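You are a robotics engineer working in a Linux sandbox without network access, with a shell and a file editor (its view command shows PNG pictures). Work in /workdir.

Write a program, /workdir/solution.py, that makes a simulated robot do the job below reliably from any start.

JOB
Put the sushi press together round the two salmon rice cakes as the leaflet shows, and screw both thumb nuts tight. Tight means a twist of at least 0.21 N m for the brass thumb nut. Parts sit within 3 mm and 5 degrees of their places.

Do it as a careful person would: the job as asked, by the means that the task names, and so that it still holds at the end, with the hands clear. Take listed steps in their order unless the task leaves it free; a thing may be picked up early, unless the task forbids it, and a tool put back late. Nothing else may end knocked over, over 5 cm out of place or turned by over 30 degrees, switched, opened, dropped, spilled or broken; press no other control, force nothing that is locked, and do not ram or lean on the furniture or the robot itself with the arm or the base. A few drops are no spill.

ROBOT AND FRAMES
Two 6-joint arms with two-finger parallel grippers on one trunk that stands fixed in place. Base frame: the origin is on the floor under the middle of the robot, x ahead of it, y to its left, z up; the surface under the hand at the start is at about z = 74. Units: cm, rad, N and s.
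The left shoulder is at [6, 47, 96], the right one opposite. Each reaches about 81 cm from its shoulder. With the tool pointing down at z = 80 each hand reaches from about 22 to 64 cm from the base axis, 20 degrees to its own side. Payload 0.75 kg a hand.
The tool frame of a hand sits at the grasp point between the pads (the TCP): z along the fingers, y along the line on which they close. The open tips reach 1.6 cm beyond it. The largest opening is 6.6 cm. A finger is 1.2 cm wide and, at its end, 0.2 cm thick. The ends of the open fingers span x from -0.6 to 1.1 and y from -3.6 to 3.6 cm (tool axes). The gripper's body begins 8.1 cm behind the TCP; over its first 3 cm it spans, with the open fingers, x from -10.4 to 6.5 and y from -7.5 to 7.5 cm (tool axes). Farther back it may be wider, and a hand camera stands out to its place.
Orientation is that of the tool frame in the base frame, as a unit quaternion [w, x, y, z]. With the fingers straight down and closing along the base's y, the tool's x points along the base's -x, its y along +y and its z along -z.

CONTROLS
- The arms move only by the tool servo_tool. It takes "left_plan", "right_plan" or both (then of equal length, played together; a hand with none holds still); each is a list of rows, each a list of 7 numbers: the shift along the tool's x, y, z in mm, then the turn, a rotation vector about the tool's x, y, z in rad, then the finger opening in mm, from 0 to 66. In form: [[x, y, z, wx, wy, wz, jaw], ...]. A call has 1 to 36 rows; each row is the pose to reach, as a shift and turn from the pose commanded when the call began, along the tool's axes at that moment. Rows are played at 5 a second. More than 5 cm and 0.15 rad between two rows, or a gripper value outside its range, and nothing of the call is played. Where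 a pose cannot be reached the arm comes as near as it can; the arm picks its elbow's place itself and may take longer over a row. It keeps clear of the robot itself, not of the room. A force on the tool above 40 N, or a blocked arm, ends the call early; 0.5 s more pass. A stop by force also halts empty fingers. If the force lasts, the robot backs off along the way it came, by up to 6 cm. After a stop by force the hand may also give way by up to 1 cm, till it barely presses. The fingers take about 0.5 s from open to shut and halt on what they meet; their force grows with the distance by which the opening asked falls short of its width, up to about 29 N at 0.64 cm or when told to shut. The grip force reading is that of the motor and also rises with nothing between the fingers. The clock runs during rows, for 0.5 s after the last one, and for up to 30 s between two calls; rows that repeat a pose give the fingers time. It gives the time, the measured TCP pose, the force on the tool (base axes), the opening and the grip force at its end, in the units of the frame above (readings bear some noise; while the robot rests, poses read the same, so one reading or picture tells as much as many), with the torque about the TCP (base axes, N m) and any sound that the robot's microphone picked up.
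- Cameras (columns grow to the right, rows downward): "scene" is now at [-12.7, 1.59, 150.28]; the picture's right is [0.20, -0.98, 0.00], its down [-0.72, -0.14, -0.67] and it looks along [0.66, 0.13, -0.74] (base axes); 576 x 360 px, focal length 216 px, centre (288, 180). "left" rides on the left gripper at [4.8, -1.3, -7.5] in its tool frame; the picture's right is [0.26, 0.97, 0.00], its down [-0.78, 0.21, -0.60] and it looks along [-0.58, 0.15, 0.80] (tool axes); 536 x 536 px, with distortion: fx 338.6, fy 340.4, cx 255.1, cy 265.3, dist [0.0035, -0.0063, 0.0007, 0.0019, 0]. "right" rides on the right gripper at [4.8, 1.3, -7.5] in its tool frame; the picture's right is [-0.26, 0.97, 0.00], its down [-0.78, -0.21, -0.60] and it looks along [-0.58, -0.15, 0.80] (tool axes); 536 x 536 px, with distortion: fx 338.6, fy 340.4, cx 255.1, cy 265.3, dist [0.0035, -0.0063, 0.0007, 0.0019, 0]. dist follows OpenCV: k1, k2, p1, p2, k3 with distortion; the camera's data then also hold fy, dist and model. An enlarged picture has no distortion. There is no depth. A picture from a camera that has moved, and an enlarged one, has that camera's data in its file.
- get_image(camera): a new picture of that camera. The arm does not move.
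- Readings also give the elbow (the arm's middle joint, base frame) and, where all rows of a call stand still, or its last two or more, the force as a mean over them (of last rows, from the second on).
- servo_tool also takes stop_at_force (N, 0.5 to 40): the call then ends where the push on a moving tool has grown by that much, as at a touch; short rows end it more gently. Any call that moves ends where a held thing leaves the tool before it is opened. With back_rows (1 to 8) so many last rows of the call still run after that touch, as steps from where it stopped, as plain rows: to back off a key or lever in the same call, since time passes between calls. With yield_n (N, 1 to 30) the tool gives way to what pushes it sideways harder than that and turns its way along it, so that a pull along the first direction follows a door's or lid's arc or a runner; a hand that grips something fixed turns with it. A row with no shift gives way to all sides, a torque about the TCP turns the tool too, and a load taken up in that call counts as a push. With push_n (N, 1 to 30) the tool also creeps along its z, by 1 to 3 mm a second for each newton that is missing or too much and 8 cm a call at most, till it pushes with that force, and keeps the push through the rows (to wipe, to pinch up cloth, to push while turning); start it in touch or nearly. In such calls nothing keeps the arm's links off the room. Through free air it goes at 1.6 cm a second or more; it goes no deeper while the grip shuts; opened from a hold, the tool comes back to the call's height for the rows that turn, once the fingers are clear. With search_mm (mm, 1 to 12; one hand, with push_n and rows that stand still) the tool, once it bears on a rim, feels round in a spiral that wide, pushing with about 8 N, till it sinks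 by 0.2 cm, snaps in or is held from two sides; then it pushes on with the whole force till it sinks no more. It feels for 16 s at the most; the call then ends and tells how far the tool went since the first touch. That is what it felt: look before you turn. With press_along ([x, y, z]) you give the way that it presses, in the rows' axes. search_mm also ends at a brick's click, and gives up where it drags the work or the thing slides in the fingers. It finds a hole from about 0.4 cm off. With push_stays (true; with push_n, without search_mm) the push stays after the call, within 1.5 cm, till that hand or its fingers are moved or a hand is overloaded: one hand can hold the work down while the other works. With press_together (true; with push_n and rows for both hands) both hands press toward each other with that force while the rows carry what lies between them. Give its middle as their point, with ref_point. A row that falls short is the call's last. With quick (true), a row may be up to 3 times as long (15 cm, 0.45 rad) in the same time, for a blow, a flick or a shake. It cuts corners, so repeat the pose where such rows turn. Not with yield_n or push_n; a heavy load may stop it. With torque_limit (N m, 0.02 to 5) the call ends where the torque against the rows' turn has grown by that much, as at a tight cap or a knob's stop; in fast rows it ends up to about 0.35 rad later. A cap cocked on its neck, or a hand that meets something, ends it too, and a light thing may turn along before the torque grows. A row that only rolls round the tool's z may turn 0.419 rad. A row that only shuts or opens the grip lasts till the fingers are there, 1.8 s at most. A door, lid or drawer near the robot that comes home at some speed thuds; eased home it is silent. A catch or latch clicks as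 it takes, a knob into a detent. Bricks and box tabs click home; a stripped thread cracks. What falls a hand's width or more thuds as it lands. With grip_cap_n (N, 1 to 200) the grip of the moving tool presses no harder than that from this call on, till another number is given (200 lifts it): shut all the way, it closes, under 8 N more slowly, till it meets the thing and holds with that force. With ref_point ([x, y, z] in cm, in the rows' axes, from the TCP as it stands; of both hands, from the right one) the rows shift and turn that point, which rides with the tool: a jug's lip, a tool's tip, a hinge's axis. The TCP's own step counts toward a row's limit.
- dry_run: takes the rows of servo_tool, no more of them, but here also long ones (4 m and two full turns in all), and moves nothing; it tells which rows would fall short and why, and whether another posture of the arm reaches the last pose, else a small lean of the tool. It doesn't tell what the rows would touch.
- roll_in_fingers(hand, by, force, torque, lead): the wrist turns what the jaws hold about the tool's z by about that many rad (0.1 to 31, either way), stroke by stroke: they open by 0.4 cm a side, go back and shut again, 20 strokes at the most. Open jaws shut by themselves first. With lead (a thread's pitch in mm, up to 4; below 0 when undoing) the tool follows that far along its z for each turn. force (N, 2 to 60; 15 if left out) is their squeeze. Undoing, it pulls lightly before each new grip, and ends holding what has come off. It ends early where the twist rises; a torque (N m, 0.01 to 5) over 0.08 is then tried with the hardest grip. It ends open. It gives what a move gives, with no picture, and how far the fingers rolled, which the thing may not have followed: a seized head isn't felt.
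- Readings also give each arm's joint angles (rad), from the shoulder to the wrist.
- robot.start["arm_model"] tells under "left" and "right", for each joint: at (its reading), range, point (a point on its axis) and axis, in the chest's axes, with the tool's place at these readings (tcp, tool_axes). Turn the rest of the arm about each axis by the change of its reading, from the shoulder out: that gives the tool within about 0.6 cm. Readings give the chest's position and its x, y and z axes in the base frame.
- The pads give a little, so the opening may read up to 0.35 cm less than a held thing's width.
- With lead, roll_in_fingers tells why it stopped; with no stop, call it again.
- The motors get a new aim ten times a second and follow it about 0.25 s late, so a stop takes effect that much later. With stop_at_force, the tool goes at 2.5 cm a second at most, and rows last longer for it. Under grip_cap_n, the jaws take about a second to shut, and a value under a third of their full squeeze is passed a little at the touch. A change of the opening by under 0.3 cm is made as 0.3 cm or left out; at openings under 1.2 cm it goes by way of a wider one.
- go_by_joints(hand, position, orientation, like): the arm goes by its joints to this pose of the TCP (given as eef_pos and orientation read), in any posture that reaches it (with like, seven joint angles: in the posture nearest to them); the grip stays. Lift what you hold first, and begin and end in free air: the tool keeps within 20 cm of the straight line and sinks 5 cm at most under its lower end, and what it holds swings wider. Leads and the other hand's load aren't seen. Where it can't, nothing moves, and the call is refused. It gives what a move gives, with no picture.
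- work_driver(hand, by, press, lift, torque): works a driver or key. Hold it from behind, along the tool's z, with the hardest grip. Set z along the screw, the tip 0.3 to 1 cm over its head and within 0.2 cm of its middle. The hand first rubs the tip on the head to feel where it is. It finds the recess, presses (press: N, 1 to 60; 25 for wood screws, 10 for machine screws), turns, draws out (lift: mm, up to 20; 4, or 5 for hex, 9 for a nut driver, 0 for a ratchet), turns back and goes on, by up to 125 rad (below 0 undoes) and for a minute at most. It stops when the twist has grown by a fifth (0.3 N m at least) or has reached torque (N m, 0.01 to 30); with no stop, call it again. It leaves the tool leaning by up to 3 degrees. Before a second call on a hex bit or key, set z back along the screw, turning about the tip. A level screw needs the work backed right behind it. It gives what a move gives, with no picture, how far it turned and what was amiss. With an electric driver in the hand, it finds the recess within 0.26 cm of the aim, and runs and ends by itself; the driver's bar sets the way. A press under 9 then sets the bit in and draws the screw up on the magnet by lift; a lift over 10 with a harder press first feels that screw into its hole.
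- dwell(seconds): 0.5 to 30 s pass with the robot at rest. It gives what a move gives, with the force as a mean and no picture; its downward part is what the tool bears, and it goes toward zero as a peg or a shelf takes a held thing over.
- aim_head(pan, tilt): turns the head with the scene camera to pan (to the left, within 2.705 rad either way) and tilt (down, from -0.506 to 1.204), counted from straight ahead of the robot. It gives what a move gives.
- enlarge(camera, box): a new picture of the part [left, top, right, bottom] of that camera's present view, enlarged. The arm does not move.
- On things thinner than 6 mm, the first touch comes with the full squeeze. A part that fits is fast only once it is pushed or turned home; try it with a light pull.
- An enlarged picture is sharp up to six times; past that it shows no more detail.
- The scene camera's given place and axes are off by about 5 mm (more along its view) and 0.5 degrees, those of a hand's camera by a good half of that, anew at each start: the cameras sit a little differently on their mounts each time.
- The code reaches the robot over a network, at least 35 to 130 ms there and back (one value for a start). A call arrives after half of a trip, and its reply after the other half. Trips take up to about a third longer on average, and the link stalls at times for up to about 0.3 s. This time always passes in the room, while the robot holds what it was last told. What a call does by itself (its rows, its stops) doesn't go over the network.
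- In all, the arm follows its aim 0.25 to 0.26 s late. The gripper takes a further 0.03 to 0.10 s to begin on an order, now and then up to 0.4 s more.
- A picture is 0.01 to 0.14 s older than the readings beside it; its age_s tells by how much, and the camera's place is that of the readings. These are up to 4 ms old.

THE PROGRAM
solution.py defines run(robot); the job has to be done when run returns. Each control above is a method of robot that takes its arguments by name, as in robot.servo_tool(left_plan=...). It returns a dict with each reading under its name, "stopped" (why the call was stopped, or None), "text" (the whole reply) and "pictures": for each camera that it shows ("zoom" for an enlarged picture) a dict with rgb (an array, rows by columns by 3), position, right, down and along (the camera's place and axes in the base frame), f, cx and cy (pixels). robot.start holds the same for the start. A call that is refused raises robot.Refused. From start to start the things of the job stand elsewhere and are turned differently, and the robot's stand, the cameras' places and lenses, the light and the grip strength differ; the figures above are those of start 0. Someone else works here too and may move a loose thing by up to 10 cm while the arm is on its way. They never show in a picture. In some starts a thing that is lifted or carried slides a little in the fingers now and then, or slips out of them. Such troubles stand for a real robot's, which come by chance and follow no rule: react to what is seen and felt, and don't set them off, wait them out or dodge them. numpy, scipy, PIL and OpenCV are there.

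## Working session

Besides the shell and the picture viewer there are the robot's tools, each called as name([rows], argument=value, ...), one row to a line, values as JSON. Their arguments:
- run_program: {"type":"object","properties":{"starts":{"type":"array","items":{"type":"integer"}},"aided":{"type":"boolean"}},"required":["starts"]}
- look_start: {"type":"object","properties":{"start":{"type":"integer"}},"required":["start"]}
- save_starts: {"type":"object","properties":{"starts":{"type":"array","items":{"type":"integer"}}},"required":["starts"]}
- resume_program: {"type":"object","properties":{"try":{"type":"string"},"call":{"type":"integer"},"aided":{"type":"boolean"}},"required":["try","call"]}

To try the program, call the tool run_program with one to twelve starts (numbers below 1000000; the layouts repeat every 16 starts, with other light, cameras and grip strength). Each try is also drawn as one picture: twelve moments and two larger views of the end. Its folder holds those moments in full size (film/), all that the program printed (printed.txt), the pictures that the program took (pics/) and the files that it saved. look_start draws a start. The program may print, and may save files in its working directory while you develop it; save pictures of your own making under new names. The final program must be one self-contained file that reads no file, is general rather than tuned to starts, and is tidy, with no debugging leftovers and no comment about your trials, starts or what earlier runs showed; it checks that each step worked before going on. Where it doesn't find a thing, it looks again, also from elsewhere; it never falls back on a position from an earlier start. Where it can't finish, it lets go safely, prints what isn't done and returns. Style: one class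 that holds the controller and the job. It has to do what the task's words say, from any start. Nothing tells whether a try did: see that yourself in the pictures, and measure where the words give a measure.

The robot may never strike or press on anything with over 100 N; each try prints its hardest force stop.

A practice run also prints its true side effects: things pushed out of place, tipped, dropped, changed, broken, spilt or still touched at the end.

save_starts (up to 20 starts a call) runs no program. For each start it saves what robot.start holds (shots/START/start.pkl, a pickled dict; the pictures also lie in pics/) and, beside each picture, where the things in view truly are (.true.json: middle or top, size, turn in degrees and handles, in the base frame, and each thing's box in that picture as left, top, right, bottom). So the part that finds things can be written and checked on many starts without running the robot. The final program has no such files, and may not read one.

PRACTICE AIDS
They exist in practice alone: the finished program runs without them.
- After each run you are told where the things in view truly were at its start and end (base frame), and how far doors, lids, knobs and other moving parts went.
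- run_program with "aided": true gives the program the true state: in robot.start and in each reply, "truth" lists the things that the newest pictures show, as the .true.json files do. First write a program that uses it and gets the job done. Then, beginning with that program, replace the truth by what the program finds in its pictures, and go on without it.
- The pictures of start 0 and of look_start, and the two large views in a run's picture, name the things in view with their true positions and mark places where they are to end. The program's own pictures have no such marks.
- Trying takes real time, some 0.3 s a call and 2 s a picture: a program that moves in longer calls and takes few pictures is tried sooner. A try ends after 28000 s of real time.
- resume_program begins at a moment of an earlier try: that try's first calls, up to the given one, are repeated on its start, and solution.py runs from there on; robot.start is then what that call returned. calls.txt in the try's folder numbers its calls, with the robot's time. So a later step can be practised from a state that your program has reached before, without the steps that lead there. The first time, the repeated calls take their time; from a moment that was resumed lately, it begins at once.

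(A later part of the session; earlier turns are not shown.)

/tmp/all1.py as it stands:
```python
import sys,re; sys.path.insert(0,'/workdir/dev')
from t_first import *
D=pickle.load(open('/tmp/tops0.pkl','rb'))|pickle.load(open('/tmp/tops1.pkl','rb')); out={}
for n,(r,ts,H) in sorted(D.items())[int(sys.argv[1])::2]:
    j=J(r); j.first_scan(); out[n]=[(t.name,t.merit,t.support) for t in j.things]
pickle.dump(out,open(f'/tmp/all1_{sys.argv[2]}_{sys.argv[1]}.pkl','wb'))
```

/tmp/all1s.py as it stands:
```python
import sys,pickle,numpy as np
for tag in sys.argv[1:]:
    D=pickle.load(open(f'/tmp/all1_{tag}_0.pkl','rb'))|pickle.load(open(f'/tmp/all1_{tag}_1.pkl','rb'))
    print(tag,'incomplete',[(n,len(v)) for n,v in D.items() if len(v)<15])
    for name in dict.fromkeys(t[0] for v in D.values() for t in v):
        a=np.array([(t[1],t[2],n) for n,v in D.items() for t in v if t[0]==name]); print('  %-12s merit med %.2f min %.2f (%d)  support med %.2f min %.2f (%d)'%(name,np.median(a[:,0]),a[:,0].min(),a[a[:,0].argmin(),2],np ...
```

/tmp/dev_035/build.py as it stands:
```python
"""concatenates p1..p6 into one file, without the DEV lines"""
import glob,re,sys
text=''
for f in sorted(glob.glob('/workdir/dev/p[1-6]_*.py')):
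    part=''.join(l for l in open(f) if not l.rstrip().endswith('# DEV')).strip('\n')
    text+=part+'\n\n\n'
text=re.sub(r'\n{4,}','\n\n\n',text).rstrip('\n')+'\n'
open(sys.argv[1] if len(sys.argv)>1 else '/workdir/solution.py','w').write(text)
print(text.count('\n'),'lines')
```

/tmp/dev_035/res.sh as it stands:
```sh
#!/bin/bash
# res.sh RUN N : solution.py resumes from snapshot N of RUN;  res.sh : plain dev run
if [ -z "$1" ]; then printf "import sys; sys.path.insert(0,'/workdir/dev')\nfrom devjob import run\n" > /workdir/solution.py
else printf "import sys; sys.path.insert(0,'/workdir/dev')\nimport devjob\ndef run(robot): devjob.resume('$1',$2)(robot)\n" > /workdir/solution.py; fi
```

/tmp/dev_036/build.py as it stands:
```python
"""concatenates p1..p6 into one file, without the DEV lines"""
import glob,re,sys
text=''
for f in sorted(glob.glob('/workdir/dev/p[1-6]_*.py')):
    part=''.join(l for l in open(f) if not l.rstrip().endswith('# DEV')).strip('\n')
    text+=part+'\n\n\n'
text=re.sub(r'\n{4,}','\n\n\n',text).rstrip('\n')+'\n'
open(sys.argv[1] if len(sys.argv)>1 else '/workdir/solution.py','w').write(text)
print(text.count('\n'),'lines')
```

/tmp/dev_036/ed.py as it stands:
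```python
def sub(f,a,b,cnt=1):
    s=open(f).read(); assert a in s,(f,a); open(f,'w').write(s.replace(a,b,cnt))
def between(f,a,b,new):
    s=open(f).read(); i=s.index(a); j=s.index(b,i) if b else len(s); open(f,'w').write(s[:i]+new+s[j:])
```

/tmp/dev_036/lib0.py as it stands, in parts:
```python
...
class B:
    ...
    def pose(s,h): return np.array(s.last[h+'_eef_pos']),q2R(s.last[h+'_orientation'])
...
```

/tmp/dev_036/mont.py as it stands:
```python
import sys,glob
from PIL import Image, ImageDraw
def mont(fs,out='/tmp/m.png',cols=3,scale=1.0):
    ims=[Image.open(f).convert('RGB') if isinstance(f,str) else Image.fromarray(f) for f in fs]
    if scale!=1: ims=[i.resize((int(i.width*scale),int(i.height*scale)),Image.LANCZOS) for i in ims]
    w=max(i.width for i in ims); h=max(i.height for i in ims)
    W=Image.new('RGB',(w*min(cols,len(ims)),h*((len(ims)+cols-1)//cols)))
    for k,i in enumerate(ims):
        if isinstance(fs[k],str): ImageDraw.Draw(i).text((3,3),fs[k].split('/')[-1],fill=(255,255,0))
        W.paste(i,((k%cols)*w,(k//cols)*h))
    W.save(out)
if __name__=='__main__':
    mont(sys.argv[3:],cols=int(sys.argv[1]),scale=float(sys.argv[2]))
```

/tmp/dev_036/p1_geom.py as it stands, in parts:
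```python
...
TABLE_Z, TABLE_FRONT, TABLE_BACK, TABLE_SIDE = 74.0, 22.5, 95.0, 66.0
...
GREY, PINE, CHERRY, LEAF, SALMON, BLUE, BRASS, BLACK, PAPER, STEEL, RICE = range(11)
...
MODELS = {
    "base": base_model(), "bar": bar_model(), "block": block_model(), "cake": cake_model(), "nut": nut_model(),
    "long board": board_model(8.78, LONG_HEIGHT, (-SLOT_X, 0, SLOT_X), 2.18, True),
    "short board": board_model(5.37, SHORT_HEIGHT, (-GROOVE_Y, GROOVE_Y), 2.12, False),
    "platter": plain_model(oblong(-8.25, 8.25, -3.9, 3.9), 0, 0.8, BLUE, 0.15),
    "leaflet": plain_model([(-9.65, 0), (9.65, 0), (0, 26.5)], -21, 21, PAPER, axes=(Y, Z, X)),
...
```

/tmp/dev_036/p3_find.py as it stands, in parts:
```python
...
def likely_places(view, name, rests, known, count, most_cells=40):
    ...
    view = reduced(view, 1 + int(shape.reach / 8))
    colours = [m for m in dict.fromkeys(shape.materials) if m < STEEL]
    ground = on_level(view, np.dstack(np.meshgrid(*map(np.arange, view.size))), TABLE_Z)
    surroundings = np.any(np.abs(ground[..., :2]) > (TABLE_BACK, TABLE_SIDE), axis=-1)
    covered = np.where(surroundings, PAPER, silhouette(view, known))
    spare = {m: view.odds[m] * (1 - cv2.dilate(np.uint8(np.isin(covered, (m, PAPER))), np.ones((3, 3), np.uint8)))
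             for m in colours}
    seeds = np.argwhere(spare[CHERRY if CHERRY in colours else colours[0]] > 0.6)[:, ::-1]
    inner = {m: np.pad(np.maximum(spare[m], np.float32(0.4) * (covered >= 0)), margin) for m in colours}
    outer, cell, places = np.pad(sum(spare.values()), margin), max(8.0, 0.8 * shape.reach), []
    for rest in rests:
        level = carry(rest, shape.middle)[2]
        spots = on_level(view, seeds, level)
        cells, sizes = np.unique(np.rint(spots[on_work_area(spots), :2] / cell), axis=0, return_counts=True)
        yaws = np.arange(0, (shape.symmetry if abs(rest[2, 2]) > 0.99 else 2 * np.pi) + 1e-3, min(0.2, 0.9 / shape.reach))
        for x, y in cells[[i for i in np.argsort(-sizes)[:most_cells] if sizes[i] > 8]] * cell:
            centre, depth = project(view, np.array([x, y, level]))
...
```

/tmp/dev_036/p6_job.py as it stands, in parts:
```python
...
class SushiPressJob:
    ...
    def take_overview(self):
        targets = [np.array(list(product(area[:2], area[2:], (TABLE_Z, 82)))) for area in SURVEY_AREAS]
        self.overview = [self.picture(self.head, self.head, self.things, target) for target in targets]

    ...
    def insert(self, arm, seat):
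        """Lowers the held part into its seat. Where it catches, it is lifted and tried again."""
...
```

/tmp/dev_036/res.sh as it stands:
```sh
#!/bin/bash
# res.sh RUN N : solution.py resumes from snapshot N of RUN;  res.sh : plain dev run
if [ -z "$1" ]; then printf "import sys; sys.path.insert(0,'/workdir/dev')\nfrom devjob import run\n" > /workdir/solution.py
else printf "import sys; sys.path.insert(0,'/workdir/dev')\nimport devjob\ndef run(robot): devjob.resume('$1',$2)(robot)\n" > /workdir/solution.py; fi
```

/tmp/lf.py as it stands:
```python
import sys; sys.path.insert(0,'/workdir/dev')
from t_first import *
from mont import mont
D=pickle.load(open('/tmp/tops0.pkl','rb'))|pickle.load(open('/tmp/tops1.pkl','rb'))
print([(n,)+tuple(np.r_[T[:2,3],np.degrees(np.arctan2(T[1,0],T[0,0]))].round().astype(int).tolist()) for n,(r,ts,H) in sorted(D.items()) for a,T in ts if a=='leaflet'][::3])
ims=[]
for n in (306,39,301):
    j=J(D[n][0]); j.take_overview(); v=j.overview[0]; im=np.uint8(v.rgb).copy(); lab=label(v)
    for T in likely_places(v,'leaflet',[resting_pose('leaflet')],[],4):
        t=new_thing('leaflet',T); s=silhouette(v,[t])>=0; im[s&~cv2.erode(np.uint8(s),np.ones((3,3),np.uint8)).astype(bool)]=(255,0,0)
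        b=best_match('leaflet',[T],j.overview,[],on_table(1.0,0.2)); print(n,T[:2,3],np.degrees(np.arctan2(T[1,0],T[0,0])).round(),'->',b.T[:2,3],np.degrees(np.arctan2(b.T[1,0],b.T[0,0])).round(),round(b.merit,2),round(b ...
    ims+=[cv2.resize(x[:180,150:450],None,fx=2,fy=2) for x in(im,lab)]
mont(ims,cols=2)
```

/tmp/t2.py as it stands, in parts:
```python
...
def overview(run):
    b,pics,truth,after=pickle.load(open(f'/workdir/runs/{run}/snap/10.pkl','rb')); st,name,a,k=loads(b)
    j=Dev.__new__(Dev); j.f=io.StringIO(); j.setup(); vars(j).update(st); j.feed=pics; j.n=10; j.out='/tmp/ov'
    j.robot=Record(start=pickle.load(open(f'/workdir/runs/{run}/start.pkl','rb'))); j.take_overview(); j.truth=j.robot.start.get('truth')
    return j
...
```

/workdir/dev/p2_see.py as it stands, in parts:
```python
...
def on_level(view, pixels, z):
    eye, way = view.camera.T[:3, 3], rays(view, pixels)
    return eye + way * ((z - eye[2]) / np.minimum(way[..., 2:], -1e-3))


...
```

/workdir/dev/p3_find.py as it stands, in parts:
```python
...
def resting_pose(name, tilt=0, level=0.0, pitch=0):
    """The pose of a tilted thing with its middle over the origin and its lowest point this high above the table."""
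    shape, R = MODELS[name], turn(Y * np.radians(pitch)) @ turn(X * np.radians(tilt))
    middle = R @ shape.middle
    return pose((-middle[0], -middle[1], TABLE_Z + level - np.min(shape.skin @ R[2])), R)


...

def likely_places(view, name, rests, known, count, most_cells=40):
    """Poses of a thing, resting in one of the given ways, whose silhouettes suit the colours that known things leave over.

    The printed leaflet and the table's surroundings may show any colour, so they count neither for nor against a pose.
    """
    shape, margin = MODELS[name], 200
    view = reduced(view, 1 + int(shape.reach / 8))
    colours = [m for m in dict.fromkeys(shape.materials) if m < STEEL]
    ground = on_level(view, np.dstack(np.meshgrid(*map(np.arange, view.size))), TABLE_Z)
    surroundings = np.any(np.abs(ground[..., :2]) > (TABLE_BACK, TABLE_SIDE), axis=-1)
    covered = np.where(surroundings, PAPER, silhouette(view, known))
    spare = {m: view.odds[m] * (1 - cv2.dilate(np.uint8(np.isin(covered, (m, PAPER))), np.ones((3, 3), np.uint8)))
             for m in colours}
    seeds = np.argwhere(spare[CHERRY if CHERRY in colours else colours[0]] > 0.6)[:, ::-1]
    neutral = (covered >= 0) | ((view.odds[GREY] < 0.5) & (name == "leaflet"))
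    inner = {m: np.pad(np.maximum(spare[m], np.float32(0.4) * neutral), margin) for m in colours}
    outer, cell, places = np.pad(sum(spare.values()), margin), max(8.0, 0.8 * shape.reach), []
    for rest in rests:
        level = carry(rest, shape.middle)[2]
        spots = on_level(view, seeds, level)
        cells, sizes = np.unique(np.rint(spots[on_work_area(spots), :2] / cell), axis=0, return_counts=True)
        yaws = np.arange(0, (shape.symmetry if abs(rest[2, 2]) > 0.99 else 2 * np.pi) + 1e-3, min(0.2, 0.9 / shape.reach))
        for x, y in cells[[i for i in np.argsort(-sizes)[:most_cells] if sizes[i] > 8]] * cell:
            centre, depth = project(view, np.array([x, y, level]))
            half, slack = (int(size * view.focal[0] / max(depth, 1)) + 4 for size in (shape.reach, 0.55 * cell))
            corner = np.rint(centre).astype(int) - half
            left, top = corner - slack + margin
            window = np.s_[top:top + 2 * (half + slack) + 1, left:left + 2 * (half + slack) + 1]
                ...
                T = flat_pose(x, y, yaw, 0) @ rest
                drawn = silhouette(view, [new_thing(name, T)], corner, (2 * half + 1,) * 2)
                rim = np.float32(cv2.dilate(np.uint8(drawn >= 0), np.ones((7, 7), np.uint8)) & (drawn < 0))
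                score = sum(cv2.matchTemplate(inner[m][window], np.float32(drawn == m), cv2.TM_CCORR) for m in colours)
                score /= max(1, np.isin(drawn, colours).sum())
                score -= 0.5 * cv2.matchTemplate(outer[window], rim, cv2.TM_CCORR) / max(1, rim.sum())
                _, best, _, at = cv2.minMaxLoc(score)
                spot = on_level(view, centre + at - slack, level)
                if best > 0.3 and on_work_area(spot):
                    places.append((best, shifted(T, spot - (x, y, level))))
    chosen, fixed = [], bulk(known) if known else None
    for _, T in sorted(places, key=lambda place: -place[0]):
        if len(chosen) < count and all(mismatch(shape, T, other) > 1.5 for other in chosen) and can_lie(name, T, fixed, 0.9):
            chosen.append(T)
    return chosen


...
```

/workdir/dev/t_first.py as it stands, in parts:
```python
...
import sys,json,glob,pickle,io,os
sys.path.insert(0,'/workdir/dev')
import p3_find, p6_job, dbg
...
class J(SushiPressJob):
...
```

```bash
cd /workdir; cat > /tmp/e7.py <<'EOF'
import sys; sys.path.insert(0,'/workdir/dev')
from ed import *
f='/workdir/dev/p3_find.py'
sub(f,"""    neutral = (covered >= 0) | ((view.odds[GREY] < 0.5) & (name == "leaflet"))
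    inner = {m: np.pad(np.maximum(spare[m], np.float32(0.4) * neutral), margin) for m in colours}""","""    inner = {m: np.pad(np.maximum(spare[m], np.float32(0.4) * (covered >= 0)), margin) for m in colours}""")
EOF
dev/py /tmp/e7.py; grep -n "TABLE_BACK" dev/p1_geom.py | head -3; cat > /tmp/lf2.py <<'EOF'
import sys,inspect; sys.path.insert(0,'/workdir/dev')
from t_first import *
from mont import mont
src=inspect.getsource(p3_find.likely_places).replace("                if best > 0.3","                LOG.append((round(best,3),x,y,round(yaw,2),at[0]-slack,at[1]-slack,spot[:2].round(1)))\n                if best > 0.3").replace("    chosen, fixed =","    KEEP.append((inner[PAPER][200:-200,200:-200],cells*cell,sizes))\n    chosen, fixed =")
LOG=[];KEEP=[]; g=dict(vars(p3_find),LOG=LOG,KEEP=KEEP); exec(src,g)
j=J('036_start306'); j.take_overview(); v=j.overview[0]
g['likely_places'](v,'leaflet',[resting_pose('leaflet')],[],4)
print(MODELS['leaflet'].reach,MODELS['leaflet'].middle,KEEP[0][1].tolist(),KEEP[0][2])
seen=set()
for l in sorted(LOG,key=lambda l:-l[0]):
    if (l[1],l[2]) not in seen: seen.add((l[1],l[2])); print(*l)
cv2.imwrite('/tmp/m.png',cv2.resize(np.uint8(KEEP[0][0]*255),None,fx=5,fy=5,interpolation=0))
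EOF
dev/py /tmp/lf2.py
```

```text
18:TABLE_Z, TABLE_FRONT, TABLE_BACK, TABLE_SIDE = 74.0, 22.5, 95.0, 66.0
26.639913663523764 [ 0.    0.   13.25] [[21.311930930819013, 42.62386186163803], [21.311930930819013, 63.935792792457036], [42.62386186163803, 21.311930930819013], [42.62386186163803, 42.62386186163803], [63.935792792457036, -21.311930930819013], [63.935792792457036, -0.0], [63.935792792457036, 21.311930930819013]] [ 17   1   3  17  42 111  54]
0.421 63.935792792457036 -0.0 1.66 5 -13 [88.6 -5.1]
0.42 63.935792792457036 -21.311930930819013 1.69 -15 -14 [88.5 -6.2]
0.388 63.935792792457036 21.311930930819013 1.62 15 -12 [87.7  7.4]
0.321 42.62386186163803 42.62386186163803 0.07 -16 -16 [64.  68.2]
0.281 21.311930930819013 42.62386186163803 0.47 -14 -19 [39.2 63.6]
```

View /tmp/m.png

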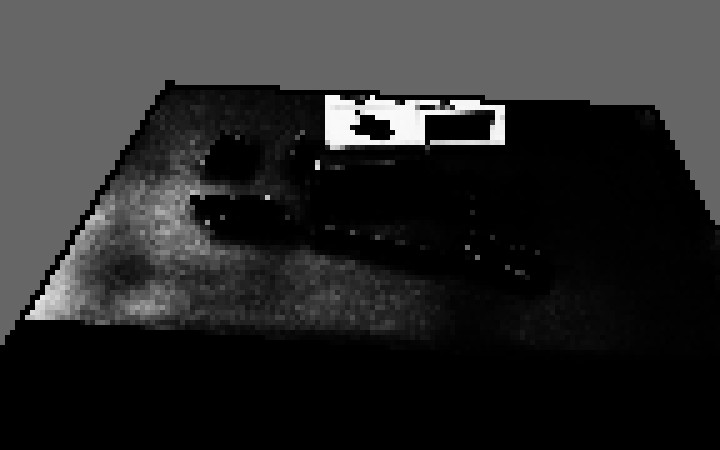

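```bash
cd /workdir; cat > /tmp/e8.py <<'EOF'
import sys; sys.path.insert(0,'/workdir/dev')
from ed import *
f='/workdir/dev/p3_find.py'
sub(f,"""        spots = on_level(view, seeds, level)""","""        spots = on_level(view, seeds, TABLE_Z if name == "leaflet" else level)""")
sub(f,"""so they count neither for nor against a pose.
""","""so they count neither for nor against a pose.
    Of the leaflet itself, only the foot shows against the table.
""")
EOF
dev/py /tmp/e8.py; dev/py /tmp/lf.py | tail -12; dev/py /tmp/all1.py 0 c & dev/py /tmp/all1.py 1 c; wait; dev/py /tmp/all1s.py c
```

```text
306 [85.44 -2.35] 95.0 -> [83.17 -2.57] 95.0 0.64 0.89
306 [83.37 -2.38] 97.0 -> [83.16 -2.57] 95.0 0.64 0.89
306 [83.37 -2.38] 93.0 -> [83.16 -2.57] 95.0 0.64 0.89
306 [83.37 -2.38] 101.0 -> [83.16 -2.57] 95.0 0.64 0.89
39 [77.72 -5.85] 85.0 -> [78.97 -5.99] 90.0 0.55 0.75
39 [79.56 -4.72] 93.0 -> [78.97 -5.98] 90.0 0.55 0.75
39 [78.07 -6.15] 93.0 -> [78.97 -5.99] 90.0 0.55 0.75
39 [79.91 -5.02] 89.0 -> [78.97 -5.98] 90.0 0.56 0.76
301 [81.64 -5.84] 95.0 -> [79.76 -5.84] 94.0 0.59 0.8
301 [79.68 -5.83] 91.0 -> [79.75 -5.84] 94.0 0.59 0.8
301 [80.03 -6.22] 99.0 -> [79.75 -5.84] 94.0 0.59 0.79
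301 [80.03 -6.22] 95.0 -> [79.75 -5.84] 94.0 0.59 0.79
c incomplete []
  leaflet      merit med 0.66 min 0.56 (39)  support med 0.88 min 0.84 (5)
  base         merit med 0.92 min 0.75 (40)  support med 0.99 min 0.98 (10)
  bar          merit med 0.98 min 0.75 (39)  support med 1.00 min 0.99 (202)
  cake         merit med 0.91 min 0.80 (35)  support med 0.96 min 0.83 (38)
  platter      merit med 0.94 min 0.70 (39)  support med 1.00 min 0.95 (303)
  block        merit med 0.92 min 0.76 (202)  support med 0.94 min 0.82 (5)
  long board   merit med 0.95 min 0.71 (34)  support med 0.97 min 0.92 (36)
  short board  merit med 0.94 min 0.76 (35)  support med 0.94 min 0.81 (201)
  nut          merit med 0.93 min 0.76 (301)  support med 0.97 min 0.91 (42)
```

```bash
cd /workdir; (dev/py dev/t_gain.py 205 3 035_start32 035_start37 2>&1 | cut -c1-200 > /tmp/o1) & (dev/py dev/t_gain.py 140 3 035_start32 035_start37 2>&1 | cut -c1-200 > /tmp/o2); wait; cat /tmp/o1; tail -1 /tmp/o2; grep "cake\|nut" /tmp/o2; cp -r dev /tmp/dev_037; dev/py dev/build.py /tmp/built_037.py; dev/res.sh; cat solution.py
```

```text
look  bar          n=  6 support 1.00 -> 1.00 (min 1.00 -> 1.00)  off med 0.004 max 0.02
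look  block        n=  6 support 0.98 -> 0.98 (min 0.94 -> 0.94)  off med 0.007 max 0.01
look  cake         n=  8 support 0.92 -> 0.92 (min 0.80 -> 0.83)  off med 0.010 max 0.02
look  long board   n=  7 support 0.98 -> 0.97 (min 0.96 -> 0.92)  off med 0.005 max 0.02
look  nut          n= 24 support 0.80 -> 0.74 (min 0.64 -> 0.54)  off med 0.004 max 0.03
look  short board  n= 19 support 0.96 -> 0.96 (min 0.82 -> 0.83)  off med 0.011 max 0.03
scan  bar          n= 16 support 0.98 -> 0.98 (min 0.90 -> 0.90)  off med 0.002 max 0.01
scan  base         n= 16 support 0.98 -> 0.98 (min 0.97 -> 0.97)  off med 0.003 max 0.01
scan  block        n= 22 support 0.94 -> 0.93 (min 0.88 -> 0.85)  off med 0.014 max 0.05
scan  cake         n= 22 support 0.95 -> 0.91 (min 0.67 -> 0.80)  off med 0.004 max 0.04
scan  long board   n= 27 support 0.99 -> 0.97 (min 0.96 -> 0.91)  off med 0.003 max 0.01
scan  nut          n= 32 support 0.96 -> 0.97 (min 0.82 -> 0.82)  off med 0.004 max 0.02
scan  platter      n= 16 support 1.00 -> 1.00 (min 0.99 -> 0.99)  off med 0.004 max 0.01
scan  short board  n= 44 support 0.95 -> 0.94 (min 0.80 -> 0.86)  off med 0.005 max 0.05
5 bad [('start32', 736, 'look', 'nut', 0.64, 0.6, 0.01), ('start32', 816, 'look', 'nut', 0.75, 0.59, 0.0), ('start37', 1075, 'look', 'nut', 0.73, 0.58, 0.01), ('start37', 1114, 'look', 'nut', 0.67, 0.
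0 bad []
look  cake         n=  8 support 0.92 -> 0.91 (min 0.80 -> 0.77)  off med 0.002 max 0.01
look  nut          n= 24 support 0.80 -> 0.80 (min 0.64 -> 0.65)  off med 0.001 max 0.02
scan  cake         n= 22 support 0.95 -> 0.95 (min 0.67 -> 0.70)  off med 0.000 max 0.00
scan  nut          n= 32 support 0.96 -> 0.96 (min 0.82 -> 0.82)  off med 0.002 max 0.02
2039 lines
import sys; sys.path.insert(0,'/workdir/dev')
from devjob import run
```

run_program(starts=[300,468,488,123217,14,497,401,433,423,467,498,472], aided=true)

```text
start 300: the program ran to its end; ended at 2037 s after 1367 calls; force stops 0; side effects: none; picture: runs/042_start300/film.png
truly, at the start (base frame, cm): sushi press base middle [55.1, 7.8, 80.3], turned -101.0 degrees; long slotted board middle [44.8, 37.5, 76.4], turned -82.0 degrees; salmon rice cake middle [39.1, -15.6, 76.4], turned -102.0 degrees; pressing block middle [53.1, -12.8, 75.8], turned -94.0 degrees; long slotted board middle [52.1, 36.7, 76.4], turned -89.0 degrees; salmon rice cake middle [36.9, -23.3, 76.4], turned -109.0 degrees; pressing block middle [56.7, -24.1, 75.8], turned -82.0 degrees; short slotted board middle [61.7, 40.7, 76.1], turned 16.0 degrees; short slotted board middle [66.3, 33.9, 76.1], turned 15.0 degrees; short slotted board middle [60.8, 27.4, 76.1], turned 10.0 degrees; clamp bar middle [40.5, 5.3, 74.8], turned -99.0 degrees; brass thumb nut middle [66.6, -15.0, 74.8], turned 64.0 degrees; brass thumb nut middle [65.3, -27.3, 74.8], turned 79.0 degrees; blue oblong platter middle [38.0, -19.5, 74.4], turned -106.0 degrees
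truly, at the end (base frame, cm): sushi press base middle [32.3, 5.5, 80.3], turned -92.0 degrees; long slotted board middle [29.1, 5.6, 78.2], turned -92.0 degrees; pressing block middle [32.3, 8.6, 81.4], turned -92.0 degrees; pressing block middle [32.1, 2.3, 81.4], turned -2.0 degrees; short slotted board middle [32.3, 5.5, 78.5], turned -2.0 degrees; short slotted board middle [32.0, -0.9, 78.5], turned -2.0 degrees; short slotted board middle [32.5, 11.9, 78.5], turned -2.0 degrees; clamp bar middle [32.2, 5.4, 84.0], turned -92.0 degrees; brass thumb nut middle [32.7, 16.7, 85.7], turned 110.0 degrees; brass thumb nut middle [31.9, -5.7, 85.7], turned 172.0 degrees; blue oblong platter middle [38.0, -19.5, 74.4], turned -106.0 degrees
Trouble: stopped in row 10 (right hand): the held thing left the tool; the commanded pose is now the measured one.
Trouble: the nut is upside down, and spins freely.
The press is together, and both nuts are tight.

start 468: the program ran to its end; ended at 1649 s after 1092 calls; force stops 0; side effects: none; picture: runs/042_start468/film.png
truly, at the start (base frame, cm): sushi press base middle [56.0, 5.7, 80.3], turned -74.0 degrees; long slotted board middle [43.8, 34.4, 76.4], turned -78.0 degrees; salmon rice cake middle [46.5, -18.9, 76.4], turned -82.0 degrees; pressing block middle [55.9, -14.7, 75.8], turned -104.0 degrees; long slotted board middle [50.6, 31.2, 76.4], turned -86.0 degrees; salmon rice cake middle [47.1, -26.9, 76.4], turned -89.0 degrees; pressing block middle [57.9, -27.0, 75.8], turned -115.0 degrees; short slotted board middle [61.7, 38.1, 76.1], turned -15.0 degrees; short slotted board middle [65.1, 31.9, 76.1], turned 19.0 degrees; short slotted board middle [61.3, 24.6, 76.1],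 turned 14.0 degrees; clamp bar middle [40.2, 8.6, 74.8], turned -81.0 degrees; brass thumb nut middle [64.4, -13.8, 74.8], turned 68.0 degrees; brass thumb nut middle [64.6, -22.3, 74.8], turned 76.0 degrees; blue oblong platter middle [46.8, -22.9, 74.4], turned -86.0 degrees
truly, at the end (base frame, cm): sushi press base middle [31.9, -1.4, 80.3], turned -91.0 degrees; long slotted board middle [28.6, -1.3, 78.2], turned -91.0 degrees; pressing block middle [31.8, 1.9, 81.4], turned -91.0 degrees; long slotted board middle [35.1, -1.4, 78.2], turned -91.0 degrees; pressing block middle [31.7, -4.5, 81.4], turned -91.0 degrees; short slotted board middle [31.8, -1.4, 78.5], turned -1.0 degrees; short slotted board middle [31.7, -7.7, 78.5], turned -1.0 degrees; short slotted board middle [31.9, 5.0, 78.5], turned -1.0 degrees; clamp bar middle [31.9, -1.4, 84.0], turned -91.0 degrees; brass thumb nut middle [31.7, -12.6, 85.7], turned 36.0 degrees; brass thumb nut middle [32.0, 9.8, 85.7], turned 5.0 degrees; blue oblong platter middle [46.8, -22.9, 74.4], turned -86.0 degrees
The press is together, and both nuts are tight.

start 488: the program ran to its end; ended at 1648 s after 1161 calls; force stops 0; side effects: none; picture: runs/042_start488/film.png
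truly, at the start (base frame, cm): sushi press base middle [56.8, 5.6, 80.3], turned -101.0 degrees; long slotted board middle [41.9, 31.6, 76.4], turned -58.0 degrees; salmon rice cake middle [35.0, -7.0, 76.4], turned -93.0 degrees; pressing block middle [46.0, -18.2, 75.8], turned -89.0 degrees; long slotted board middle [50.9, 33.8, 76.4], turned -83.0 degrees; salmon rice cake middle [34.0, -14.9, 76.4], turned -100.0 degrees; pressing block middle [54.1, -16.0, 75.8], turned -116.0 degrees; short slotted board middle [64.2, 38.3, 76.1], turned -10.0 degrees; short slotted board middle [65.4, 30.8, 76.1], turned -6.0 degrees; short slotted board middle [59.6, 25.8, 76.1], turned 3.0 degrees; clamp bar middle [43.2, 3.8, 74.8], turned -88.0 degrees; brass thumb nut middle [63.0, -16.9, 74.8], turned 90.0 degrees; brass thumb nut middle [71.7, -22.9, 74.8], turned 53.0 degrees; blue oblong platter middle [34.5, -11.0, 74.4], turned -97.0 degrees
truly, at the end (base frame, cm): sushi press base middle [36.6, 14.0, 80.3], turned -56.0 degrees; long slotted board middle [34.0, 12.2, 78.2], turned -56.0 degrees; pressing block middle [34.9, 16.6, 81.4], turned -146.0 degrees; long slotted board middle [39.3, 15.8, 78.2], turned -56.0 degrees; pressing block middle [38.4, 11.3, 81.4], turned -55.0 degrees; short slotted board middle [33.1, 19.3, 78.5], turned 34.0 degrees; short slotted board middle [40.2, 8.7, 78.5], turned 34.0 degrees; short slotted board middle [36.6, 14.0, 78.5], turned 34.0 degrees; clamp bar middle [36.6, 14.0, 84.0], turned -56.0 degrees; brass thumb nut middle [30.4, 23.3, 85.7], turned 175.0 degrees; brass thumb nut middle [42.9, 4.7, 85.7], turned -144.0 degrees
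The press is together, and both nuts are tight.

start 123217: the program ran to its end; ended at 1749 s after 1171 calls; force stops 0; side effects: none; picture: runs/042_start123217/film.png
truly, at the start (base frame, cm): sushi press base middle [58.4, 5.4, 80.3], turned -86.0 degrees; long slotted board middle [35.8, 29.8, 76.4], turned -53.0 degrees; salmon rice cake middle [41.2, -14.0, 76.4], turned -84.0 degrees; pressing block middle [54.6, -14.6, 75.8], turned -97.0 degrees; long slotted board middle [46.6, 31.5, 76.4], turned -73.0 degrees; salmon rice cake middle [41.5, -22.0, 76.4], turned -91.0 degrees; pressing block middle [55.5, -25.1, 75.8], turned -72.0 degrees; short slotted board middle [57.9, 40.9, 76.1], turned -25.0 degrees; short slotted board middle [58.2, 33.6, 76.1], turned 4.0 degrees; short slotted board middle [57.2, 29.3, 76.1], turned 3.0 degrees; clamp bar middle [42.1, 4.7, 74.8], turned -68.0 degrees; brass thumb nut middle [65.8, -16.2, 74.8], turned 96.0 degrees; brass thumb nut middle [70.0, -26.0, 74.8], turned 69.0 degrees; blue oblong platter middle [41.3, -18.0, 74.4], turned -88.0 degrees
truly, at the end (base frame, cm): sushi press base middle [33.9, 5.6, 80.3], turned -81.0 degrees; long slotted board middle [37.0, 6.1, 78.2], turned -81.0 degrees; pressing block middle [33.4, 8.7, 81.4], turned -81.0 degrees; long slotted board middle [30.7, 5.1, 78.2], turned -81.0 degrees; pressing block middle [34.4, 2.4, 81.4], turned 10.0 degrees; short slotted board middle [33.8, 5.6, 78.5], turned 9.0 degrees; short slotted board middle [32.8, 11.9, 78.5], turned 9.0 degrees; short slotted board middle [34.9, -0.7, 78.5], turned 9.0 degrees; clamp bar middle [33.9, 5.6, 84.0], turned -80.0 degrees; brass thumb nut middle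 [32.0, 16.6, 85.7], turned 163.0 degrees; brass thumb nut middle [35.7, -5.5, 85.7], turned 126.0 degrees
Trouble: stopped in row 9 (left hand): the held thing left the tool; the commanded pose is now the measured one.
Trouble: the cake is not where it was.
Trouble: the nut is not in the fingers as planned.
The press is together, and both nuts are tight.

start 14: the program ran to its end; ended at 1524 s after 1091 calls; force stops 0; side effects: none; picture: runs/042_start14/film.png
truly, at the start (base frame, cm): sushi press base middle [57.4, 5.4, 80.3], turned -101.0 degrees; long slotted board middle [31.2, 23.6, 76.4], turned -122.0 degrees; salmon rice cake middle [43.3, -21.0, 76.4], turned -68.0 degrees; pressing block middle [55.0, -17.1, 75.8], turned -89.0 degrees; long slotted board middle [48.5, 30.0, 76.4], turned -76.0 degrees; salmon rice cake middle [45.8, -28.6, 76.4], turned -75.0 degrees; pressing block middle [56.6, -24.7, 75.8], turned -86.0 degrees; short slotted board middle [51.5, 42.9, 76.1], turned -13.0 degrees; short slotted board middle [58.2, 30.8, 76.1], turned 6.0 degrees; short slotted board middle [59.6, 23.0, 76.1], turned 10.0 degrees; clamp bar middle [39.1, 1.2, 74.8], turned -105.0 degrees; brass thumb nut middle [63.3, -17.8, 74.8], turned 122.0 degrees; brass thumb nut middle [64.0, -25.6, 74.8], turned 103.0 degrees; blue oblong platter middle [44.5, -24.8, 74.4], turned -72.0 degrees
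truly, at the end (base frame, cm): sushi press base middle [31.4, -0.2, 80.3], turned -91.0 degrees; long slotted board middle [34.6, -0.2, 78.2], turned -91.0 degrees; pressing block middle [31.4, 3.0, 81.4], turned -91.0 degrees; long slotted board middle [28.2, 0.0, 78.2], turned -91.0 degrees; pressing block middle [31.3, -3.3, 81.4], turned -91.0 degrees; short slotted board middle [31.4, -0.1, 78.5], turned -1.0 degrees; short slotted board middle [31.6, 6.3, 78.5], turned -2.0 degrees; short slotted board middle [31.2, -6.5, 78.5], turned -1.0 degrees; clamp bar middle [31.3, 0.0, 84.0], turned -91.0 degrees; brass thumb nut middle [31.7, 11.0, 85.7], turned 66.0 degrees; brass thumb nut middle [31.1, -11.4, 85.7], turned -160.0 degrees; blue oblong platter middle [44.5, -24.8, 74.4], turned -72.0 degrees
The press is together, and both nuts are tight.

start 497: the program ran to its end; ended at 1594 s after 1111 calls; force stops 0; side effects: none; picture: runs/042_start497/film.png
truly, at the start (base frame, cm): sushi press base middle [58.4, 5.4, 80.3], turned -86.0 degrees; long slotted board middle [35.8, 29.8, 76.4], turned -53.0 degrees; salmon rice cake middle [41.2, -14.0, 76.4], turned -84.0 degrees; pressing block middle [54.6, -14.6, 75.8], turned -97.0 degrees; long slotted board middle [46.6, 31.5, 76.4], turned -73.0 degrees; salmon rice cake middle [41.5, -22.0, 76.4], turned -91.0 degrees; pressing block middle [55.5, -25.1, 75.8], turned -72.0 degrees; short slotted board middle [57.9, 40.9, 76.1], turned -25.0 degrees; short slotted board middle [58.2, 33.6, 76.1], turned 4.0 degrees; short slotted board middle [57.2, 29.4, 76.1], turned 3.0 degrees; clamp bar middle [42.1, 4.7, 74.8], turned -68.0 degrees; brass thumb nut middle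 [65.8, -16.2, 74.8], turned 96.0 degrees; brass thumb nut middle [70.0, -26.0, 74.8], turned 69.0 degrees; blue oblong platter middle [41.4, -18.0, 74.4], turned -88.0 degrees
truly, at the end (base frame, cm): sushi press base middle [34.0, 5.7, 80.3], turned -80.0 degrees; long slotted board middle [30.9, 5.1, 78.2], turned -80.0 degrees; pressing block middle [33.4, 8.7, 81.4], turned -80.0 degrees; long slotted board middle [37.2, 6.2, 78.2], turned -80.0 degrees; salmon rice cake middle [33.4, 8.9, 78.0], turned -170.0 degrees; pressing block middle [34.5, 2.5, 81.4], turned 10.0 degrees; short slotted board middle [34.0, 5.6, 78.5], turned 10.0 degrees; short slotted board middle [32.9, 12.0, 78.5], turned 10.0 degrees; short slotted board middle [35.1, -0.6, 78.5], turned 10.0 degrees; clamp bar middle [33.9, 5.7, 84.0], turned -80.0 degrees; brass thumb nut middle [32.1, 16.7, 85.7], turned 162.0 degrees; brass thumb nut middle [36.0, -5.4, 85.7], turned 143.0 degrees
The press is together, and both nuts are tight.

start 401: the program ran to its end; ended at 1574 s after 1120 calls; force stops 0; side effects: none; picture: runs/042_start401/film.png
truly, at the start (base frame, cm): sushi press base middle [58.4, 5.4, 80.3], turned -86.0 degrees; long slotted board middle [35.8, 29.8, 76.4], turned -53.0 degrees; salmon rice cake middle [41.2, -14.0, 76.4], turned -84.0 degrees; pressing block middle [54.6, -14.6, 75.8], turned -97.0 degrees; long slotted board middle [46.6, 31.5, 76.4], turned -73.0 degrees; salmon rice cake middle [41.5, -22.0, 76.4], turned -91.0 degrees; pressing block middle [55.5, -25.1, 75.8], turned -72.0 degrees; short slotted board middle [57.9, 40.9, 76.1], turned -25.0 degrees; short slotted board middle [58.2, 33.6, 76.1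], turned 4.0 degrees; short slotted board middle [57.2, 29.3, 76.1], turned 3.0 degrees; clamp bar middle [42.1, 4.7, 74.8], turned -68.0 degrees; brass thumb nut middle [65.8, -16.2, 74.8], turned 96.0 degrees; brass thumb nut middle [70.0, -26.0, 74.8], turned 69.0 degrees; blue oblong platter middle [41.3, -18.0, 74.4], turned -88.0 degrees
truly, at the end (base frame, cm): sushi press base middle [34.8, 5.3, 80.3], turned -78.0 degrees; long slotted board middle [31.6, 4.7, 78.2], turned -78.0 degrees; pressing block middle [34.0, 8.4, 81.4], turned -78.0 degrees; long slotted board middle [37.8, 6.0, 78.2], turned -78.0 degrees; pressing block middle [35.3, 2.1, 81.4], turned -78.0 degrees; short slotted board middle [34.7, 5.3, 78.5], turned 12.0 degrees; short slotted board middle [33.4, 11.6, 78.5], turned 12.0 degrees; short slotted board middle [36.0, -0.9, 78.5], turned 12.0 degrees; clamp bar middle [34.7, 5.3, 84.0], turned -78.0 degrees; brass thumb nut middle [32.5, 16.3, 85.7], turned 103.0 degrees; brass thumb nut middle [37.0, -5.7, 85.7], turned 150.0 degrees
The press is together, and both nuts are tight.

start 433: the program ran to its end; ended at 1553 s after 1083 calls; force stops 0; side effects: none; picture: runs/042_start433/film.png
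truly, at the start (base frame, cm): sushi press base middle [58.4, 5.4, 80.3], turned -86.0 degrees; long slotted board middle [35.8, 29.8, 76.4], turned -53.0 degrees; salmon rice cake middle [41.2, -14.0, 76.4], turned -84.0 degrees; pressing block middle [54.6, -14.6, 75.8], turned -97.0 degrees; long slotted board middle [46.6, 31.5, 76.4], turned -73.0 degrees; salmon rice cake middle [41.5, -22.0, 76.4], turned -91.0 degrees; pressing block middle [55.5, -25.1, 75.8], turned -72.0 degrees; short slotted board middle [57.9, 40.9, 76.1], turned -25.0 degrees; short slotted board middle [58.2, 33.6, 76.1], turned 4.0 degrees; short slotted board middle [57.2, 29.3, 76.1], turned 3.0 degrees; clamp bar middle [42.1, 4.7, 74.8], turned -68.0 degrees; brass thumb nut middle [65.8, -16.2, 74.8], turned 96.0 degrees; brass thumb nut middle [70.0, -26.0, 74.8], turned 69.0 degrees; blue oblong platter middle [41.3, -18.0, 74.4], turned -88.0 degrees
truly, at the end (base frame, cm): sushi press base middle [33.9, 5.3, 80.3], turned -79.0 degrees; long slotted board middle [30.7, 4.8, 78.2], turned -79.0 degrees; pressing block middle [33.3, 8.7, 81.4], turned -79.0 degrees; long slotted board middle [37.0, 6.0, 78.2], turned -79.0 degrees; pressing block middle [34.5, 2.2, 81.4], turned -79.0 degrees; short slotted board middle [33.9, 5.4, 78.5], turned 11.0 degrees; short slotted board middle [32.6, 11.7, 78.5], turned 11.0 degrees; short slotted board middle [35.1, -0.9, 78.5], turned 11.0 degrees; clamp bar middle [33.9, 5.3, 84.0], turned -79.0 degrees; brass thumb nut middle [31.7, 16.3, 85.7], turned 21.0 degrees; brass thumb nut middle [36.1, -5.6, 85.7], turned 126.0 degrees
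The press is together, and both nuts are tight.

start 423: the program ran to its end; ended at 1515 s after 1071 calls; force stops 0; side effects: none; picture: runs/042_start423/film.png
truly, at the start (base frame, cm): sushi press base middle [53.2, 4.8, 80.3], turned -89.0 degrees; long slotted board middle [35.6, 30.7, 76.4], turned -124.0 degrees; salmon rice cake middle [39.8, -16.1, 76.4], turned -91.0 degrees; pressing block middle [54.4, -15.2, 75.8], turned -87.0 degrees; long slotted board middle [49.3, 32.9, 76.4], turned -90.0 degrees; salmon rice cake middle [39.1, -24.0, 76.4], turned -98.0 degrees; pressing block middle [58.5, -25.4, 75.8], turned -96.0 degrees; short slotted board middle [72.4, 35.6, 76.1], turned -36.0 degrees; short slotted board middle [57.8, 37.4, 76.1], turned -20.0 degrees; short slotted board middle [61.4, 24.2, 76.1], turned 17.0 degrees; clamp bar middle [42.0, 4.9, 74.8], turned -95.0 degrees; brass thumb nut middle [63.6, -13.5, 74.8], turned 114.0 degrees; brass thumb nut middle [64.8, -24.6, 74.8], turned 111.0 degrees; blue oblong platter middle [39.4, -20.0, 74.4], turned -95.0 degrees
truly, at the end (base frame, cm): sushi press base middle [32.7, 4.4, 80.3], turned -91.0 degrees; long slotted board middle [35.9, 4.3, 78.2], turned 89.0 degrees; pressing block middle [32.7, 7.6, 81.4], turned -92.0 degrees; long slotted board middle [29.5, 4.5, 78.2], turned -91.0 degrees; pressing block middle [32.5, 1.2, 81.4], turned -91.0 degrees; short slotted board middle [32.5, -2.0, 78.5], turned -2.0 degrees; short slotted board middle [32.7, 4.4, 78.5], turned -2.0 degrees; short slotted board middle [32.8, 10.8, 78.5], turned -1.0 degrees; clamp bar middle [32.6, 4.4, 84.0], turned -91.0 degrees; brass thumb nut middle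 [32.4, -6.8, 85.7], turned 133.0 degrees; brass thumb nut middle [32.9, 15.6, 85.7], turned -176.0 degrees; blue oblong platter middle [39.4, -20.0, 74.4], turned -95.0 degrees
The press is together, and both nuts are tight.

start 467: the program ran to its end; ended at 1645 s after 1121 calls; force stops 0; side effects: none; picture: runs/042_start467/film.png
truly, at the start (base frame, cm): sushi press base middle [57.3, 5.0, 80.3], turned -90.0 degrees; long slotted board middle [39.6, 26.5, 76.4], turned -83.0 degrees; salmon rice cake middle [38.2, -19.2, 76.4], turned -57.0 degrees; pressing block middle [55.0, -15.8, 75.8], turned -74.0 degrees; long slotted board middle [48.7, 34.0, 76.4], turned -108.0 degrees; salmon rice cake middle [42.1, -26.2, 76.4], turned -64.0 degrees; pressing block middle [54.6, -28.2, 75.8], turned -68.0 degrees; short slotted board middle [64.4, 42.3, 76.1], turned 20.0 degrees; short slotted board middle [67.4, 31.2, 76.1], turned 6.0 degrees; short slotted board middle [54.1, 21.4, 76.1], turned 5.0 degrees; clamp bar middle [43.6, 2.1, 74.8], turned -71.0 degrees; brass thumb nut middle [62.9, -17.9, 74.8], turned 113.0 degrees; brass thumb nut middle [64.4, -23.2, 74.8], turned 85.0 degrees; blue oblong platter middle [40.1, -22.7, 74.4], turned -61.0 degrees
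truly, at the end (base frame, cm): sushi press base middle [31.8, 1.9, 80.3], turned -91.0 degrees; long slotted board middle [28.6, 1.9, 78.2], turned -91.0 degrees; pressing block middle [31.9, 5.0, 81.4], turned -1.0 degrees; long slotted board middle [35.0, 1.7, 78.2], turned 89.0 degrees; pressing block middle [31.8, -1.4, 81.4], turned -1.0 degrees; short slotted board middle [32.0, 8.2, 78.5], turned -1.0 degrees; short slotted board middle [31.7, -4.6, 78.5], turned -1.0 degrees; short slotted board middle [31.8, 1.8, 78.5], turned -1.0 degrees; clamp bar middle [31.8, 1.8, 84.0], turned -91.0 degrees; brass thumb nut middle [32.0, 13.1, 85.7], turned 158.0 degrees; brass thumb nut middle [31.6, -9.3, 85.7], turned 106.0 degrees; blue oblong platter middle [40.1, -22.7, 74.4], turned -61.0 degrees
Trouble: the nut is not where it was.
The press is together, and both nuts are tight.

start 498: the program ran to its end; ended at 1593 s after 1102 calls; force stops 0; side effects: none; picture: runs/042_start498/film.png
truly, at the start (base frame, cm): sushi press base middle [57.9, 5.5, 80.3], turned -77.0 degrees; long slotted board middle [44.5, 28.2, 76.4], turned -88.0 degrees; salmon rice cake middle [42.2, -16.6, 76.4], turned -104.0 degrees; pressing block middle [54.9, -13.8, 75.8], turned -94.0 degrees; long slotted board middle [49.3, 33.2, 76.4], turned -88.0 degrees; salmon rice cake middle [39.8, -24.2, 76.4], turned -111.0 degrees; pressing block middle [55.9, -24.4, 75.8], turned -93.0 degrees; short slotted board middle [64.6, 41.6, 76.1], turned -5.0 degrees; short slotted board middle [63.9, 36.4, 76.1], turned 2.0 degrees; short slotted board middle [65.6, 23.0, 76.1], turned -2.0 degrees; clamp bar middle [42.4, 3.4, 74.8], turned -99.0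 degrees; brass thumb nut middle [62.9, -16.2, 74.8], turned 104.0 degrees; brass thumb nut middle [62.6, -27.5, 74.8], turned 107.0 degrees; blue oblong platter middle [41.0, -20.4, 74.4], turned -108.0 degrees
truly, at the end (base frame, cm): sushi press base middle [31.9, 3.7, 80.3], turned -90.0 degrees; long slotted board middle [28.7, 3.7, 78.2], turned -90.0 degrees; pressing block middle [31.8, 6.8, 81.4], turned -90.0 degrees; long slotted board middle [35.1, 3.7, 78.2], turned -90.0 degrees; pressing block middle [31.8, 0.5, 81.4], turned -90.0 degrees; short slotted board middle [31.9, 3.7, 78.5], turned 0.0 degrees; short slotted board middle [31.9, 10.1, 78.5], turned 0.0 degrees; short slotted board middle [31.8, -2.7, 78.5], turned 0.0 degrees; clamp bar middle [31.8, 3.7, 84.0], turned -90.0 degrees; brass thumb nut middle [32.0, 14.9, 85.7], turned 108.0 degrees; brass thumb nut middle [31.8, -7.5, 85.7], turned 71.0 degrees; blue oblong platter middle [41.0, -20.4, 74.4], turned -108.0 degrees
Trouble: the bar is not where it was.
The press is together, and both nuts are tight.

start 472: the program ran to its end; ended at 1829 s after 1179 calls; force stops 0; side effects: press base is still touched; picture: runs/042_start472/film.png
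truly, at the start (base frame, cm): sushi press base middle [56.8, 5.6, 80.3], turned -101.0 degrees; long slotted board middle [41.9, 31.6, 76.4], turned -58.0 degrees; salmon rice cake middle [35.0, -7.0, 76.4], turned -93.0 degrees; pressing block middle [46.0, -18.2, 75.8], turned -89.0 degrees; long slotted board middle [50.9, 33.8, 76.4], turned -83.0 degrees; salmon rice cake middle [34.0, -14.9, 76.4], turned -100.0 degrees; pressing block middle [54.1, -16.0, 75.8], turned -116.0 degrees; short slotted board middle [64.2, 38.3, 76.1], turned -10.0 degrees; short slotted board middle [65.4, 30.8, 76.1], turned -6.0 degrees; short slotted board middle [59.6, 25.8, 76.1], turned 3.0 degrees; clamp bar middle [43.2, 3.8, 74.8], turned -88.0 degrees; brass thumb nut middle [63.0, -16.9, 74.8], turned 90.0 degrees; brass thumb nut middle [71.7, -22.9, 74.8], turned 53.0 degrees; blue oblong platter middle [34.5, -11.0, 74.4], turned -97.0 degrees
truly, at the end (base frame, cm): sushi press base middle [29.0, 50.4, 87.4], turned -3.0 degrees; long slotted board middle [27.5, 47.3, 85.7], turned -3.0 degrees; pressing block middle [27.3, 50.6, 90.1], turned 87.0 degrees; long slotted board middle [27.8, 53.7, 85.7], turned -3.0 degrees; pressing block middle [32.3, 50.3, 86.1], turned -3.0 degrees; short slotted board middle [27.9, 50.5, 85.9], turned 87.0 degrees; short slotted board middle [32.9, 50.2, 81.9], turned -93.0 degrees; short slotted board middle [22.9, 50.8, 89.9], turned 87.0 degrees; clamp bar middle [31.2, 50.2, 90.3], turned -3.0 degrees; brass thumb nut middle [23.6, 50.7, 98.6], turned -174.0 degrees; brass thumb nut middle [41.2, 8.4, 74.8], turned 53.0 degrees
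Trouble: the grip on a post failed.
Trouble: the base is not to be seen.
Trouble: a base is not to be found.
Trouble: a base is not to be found.
Not done: fitting a long board, fitting a long board, fitting a cake, fitting a cake, fitting a short board, fitting a short board, fitting a short board, fitting a block, fitting a block, fitting a bar, fitting a nut, fitting a nut
```

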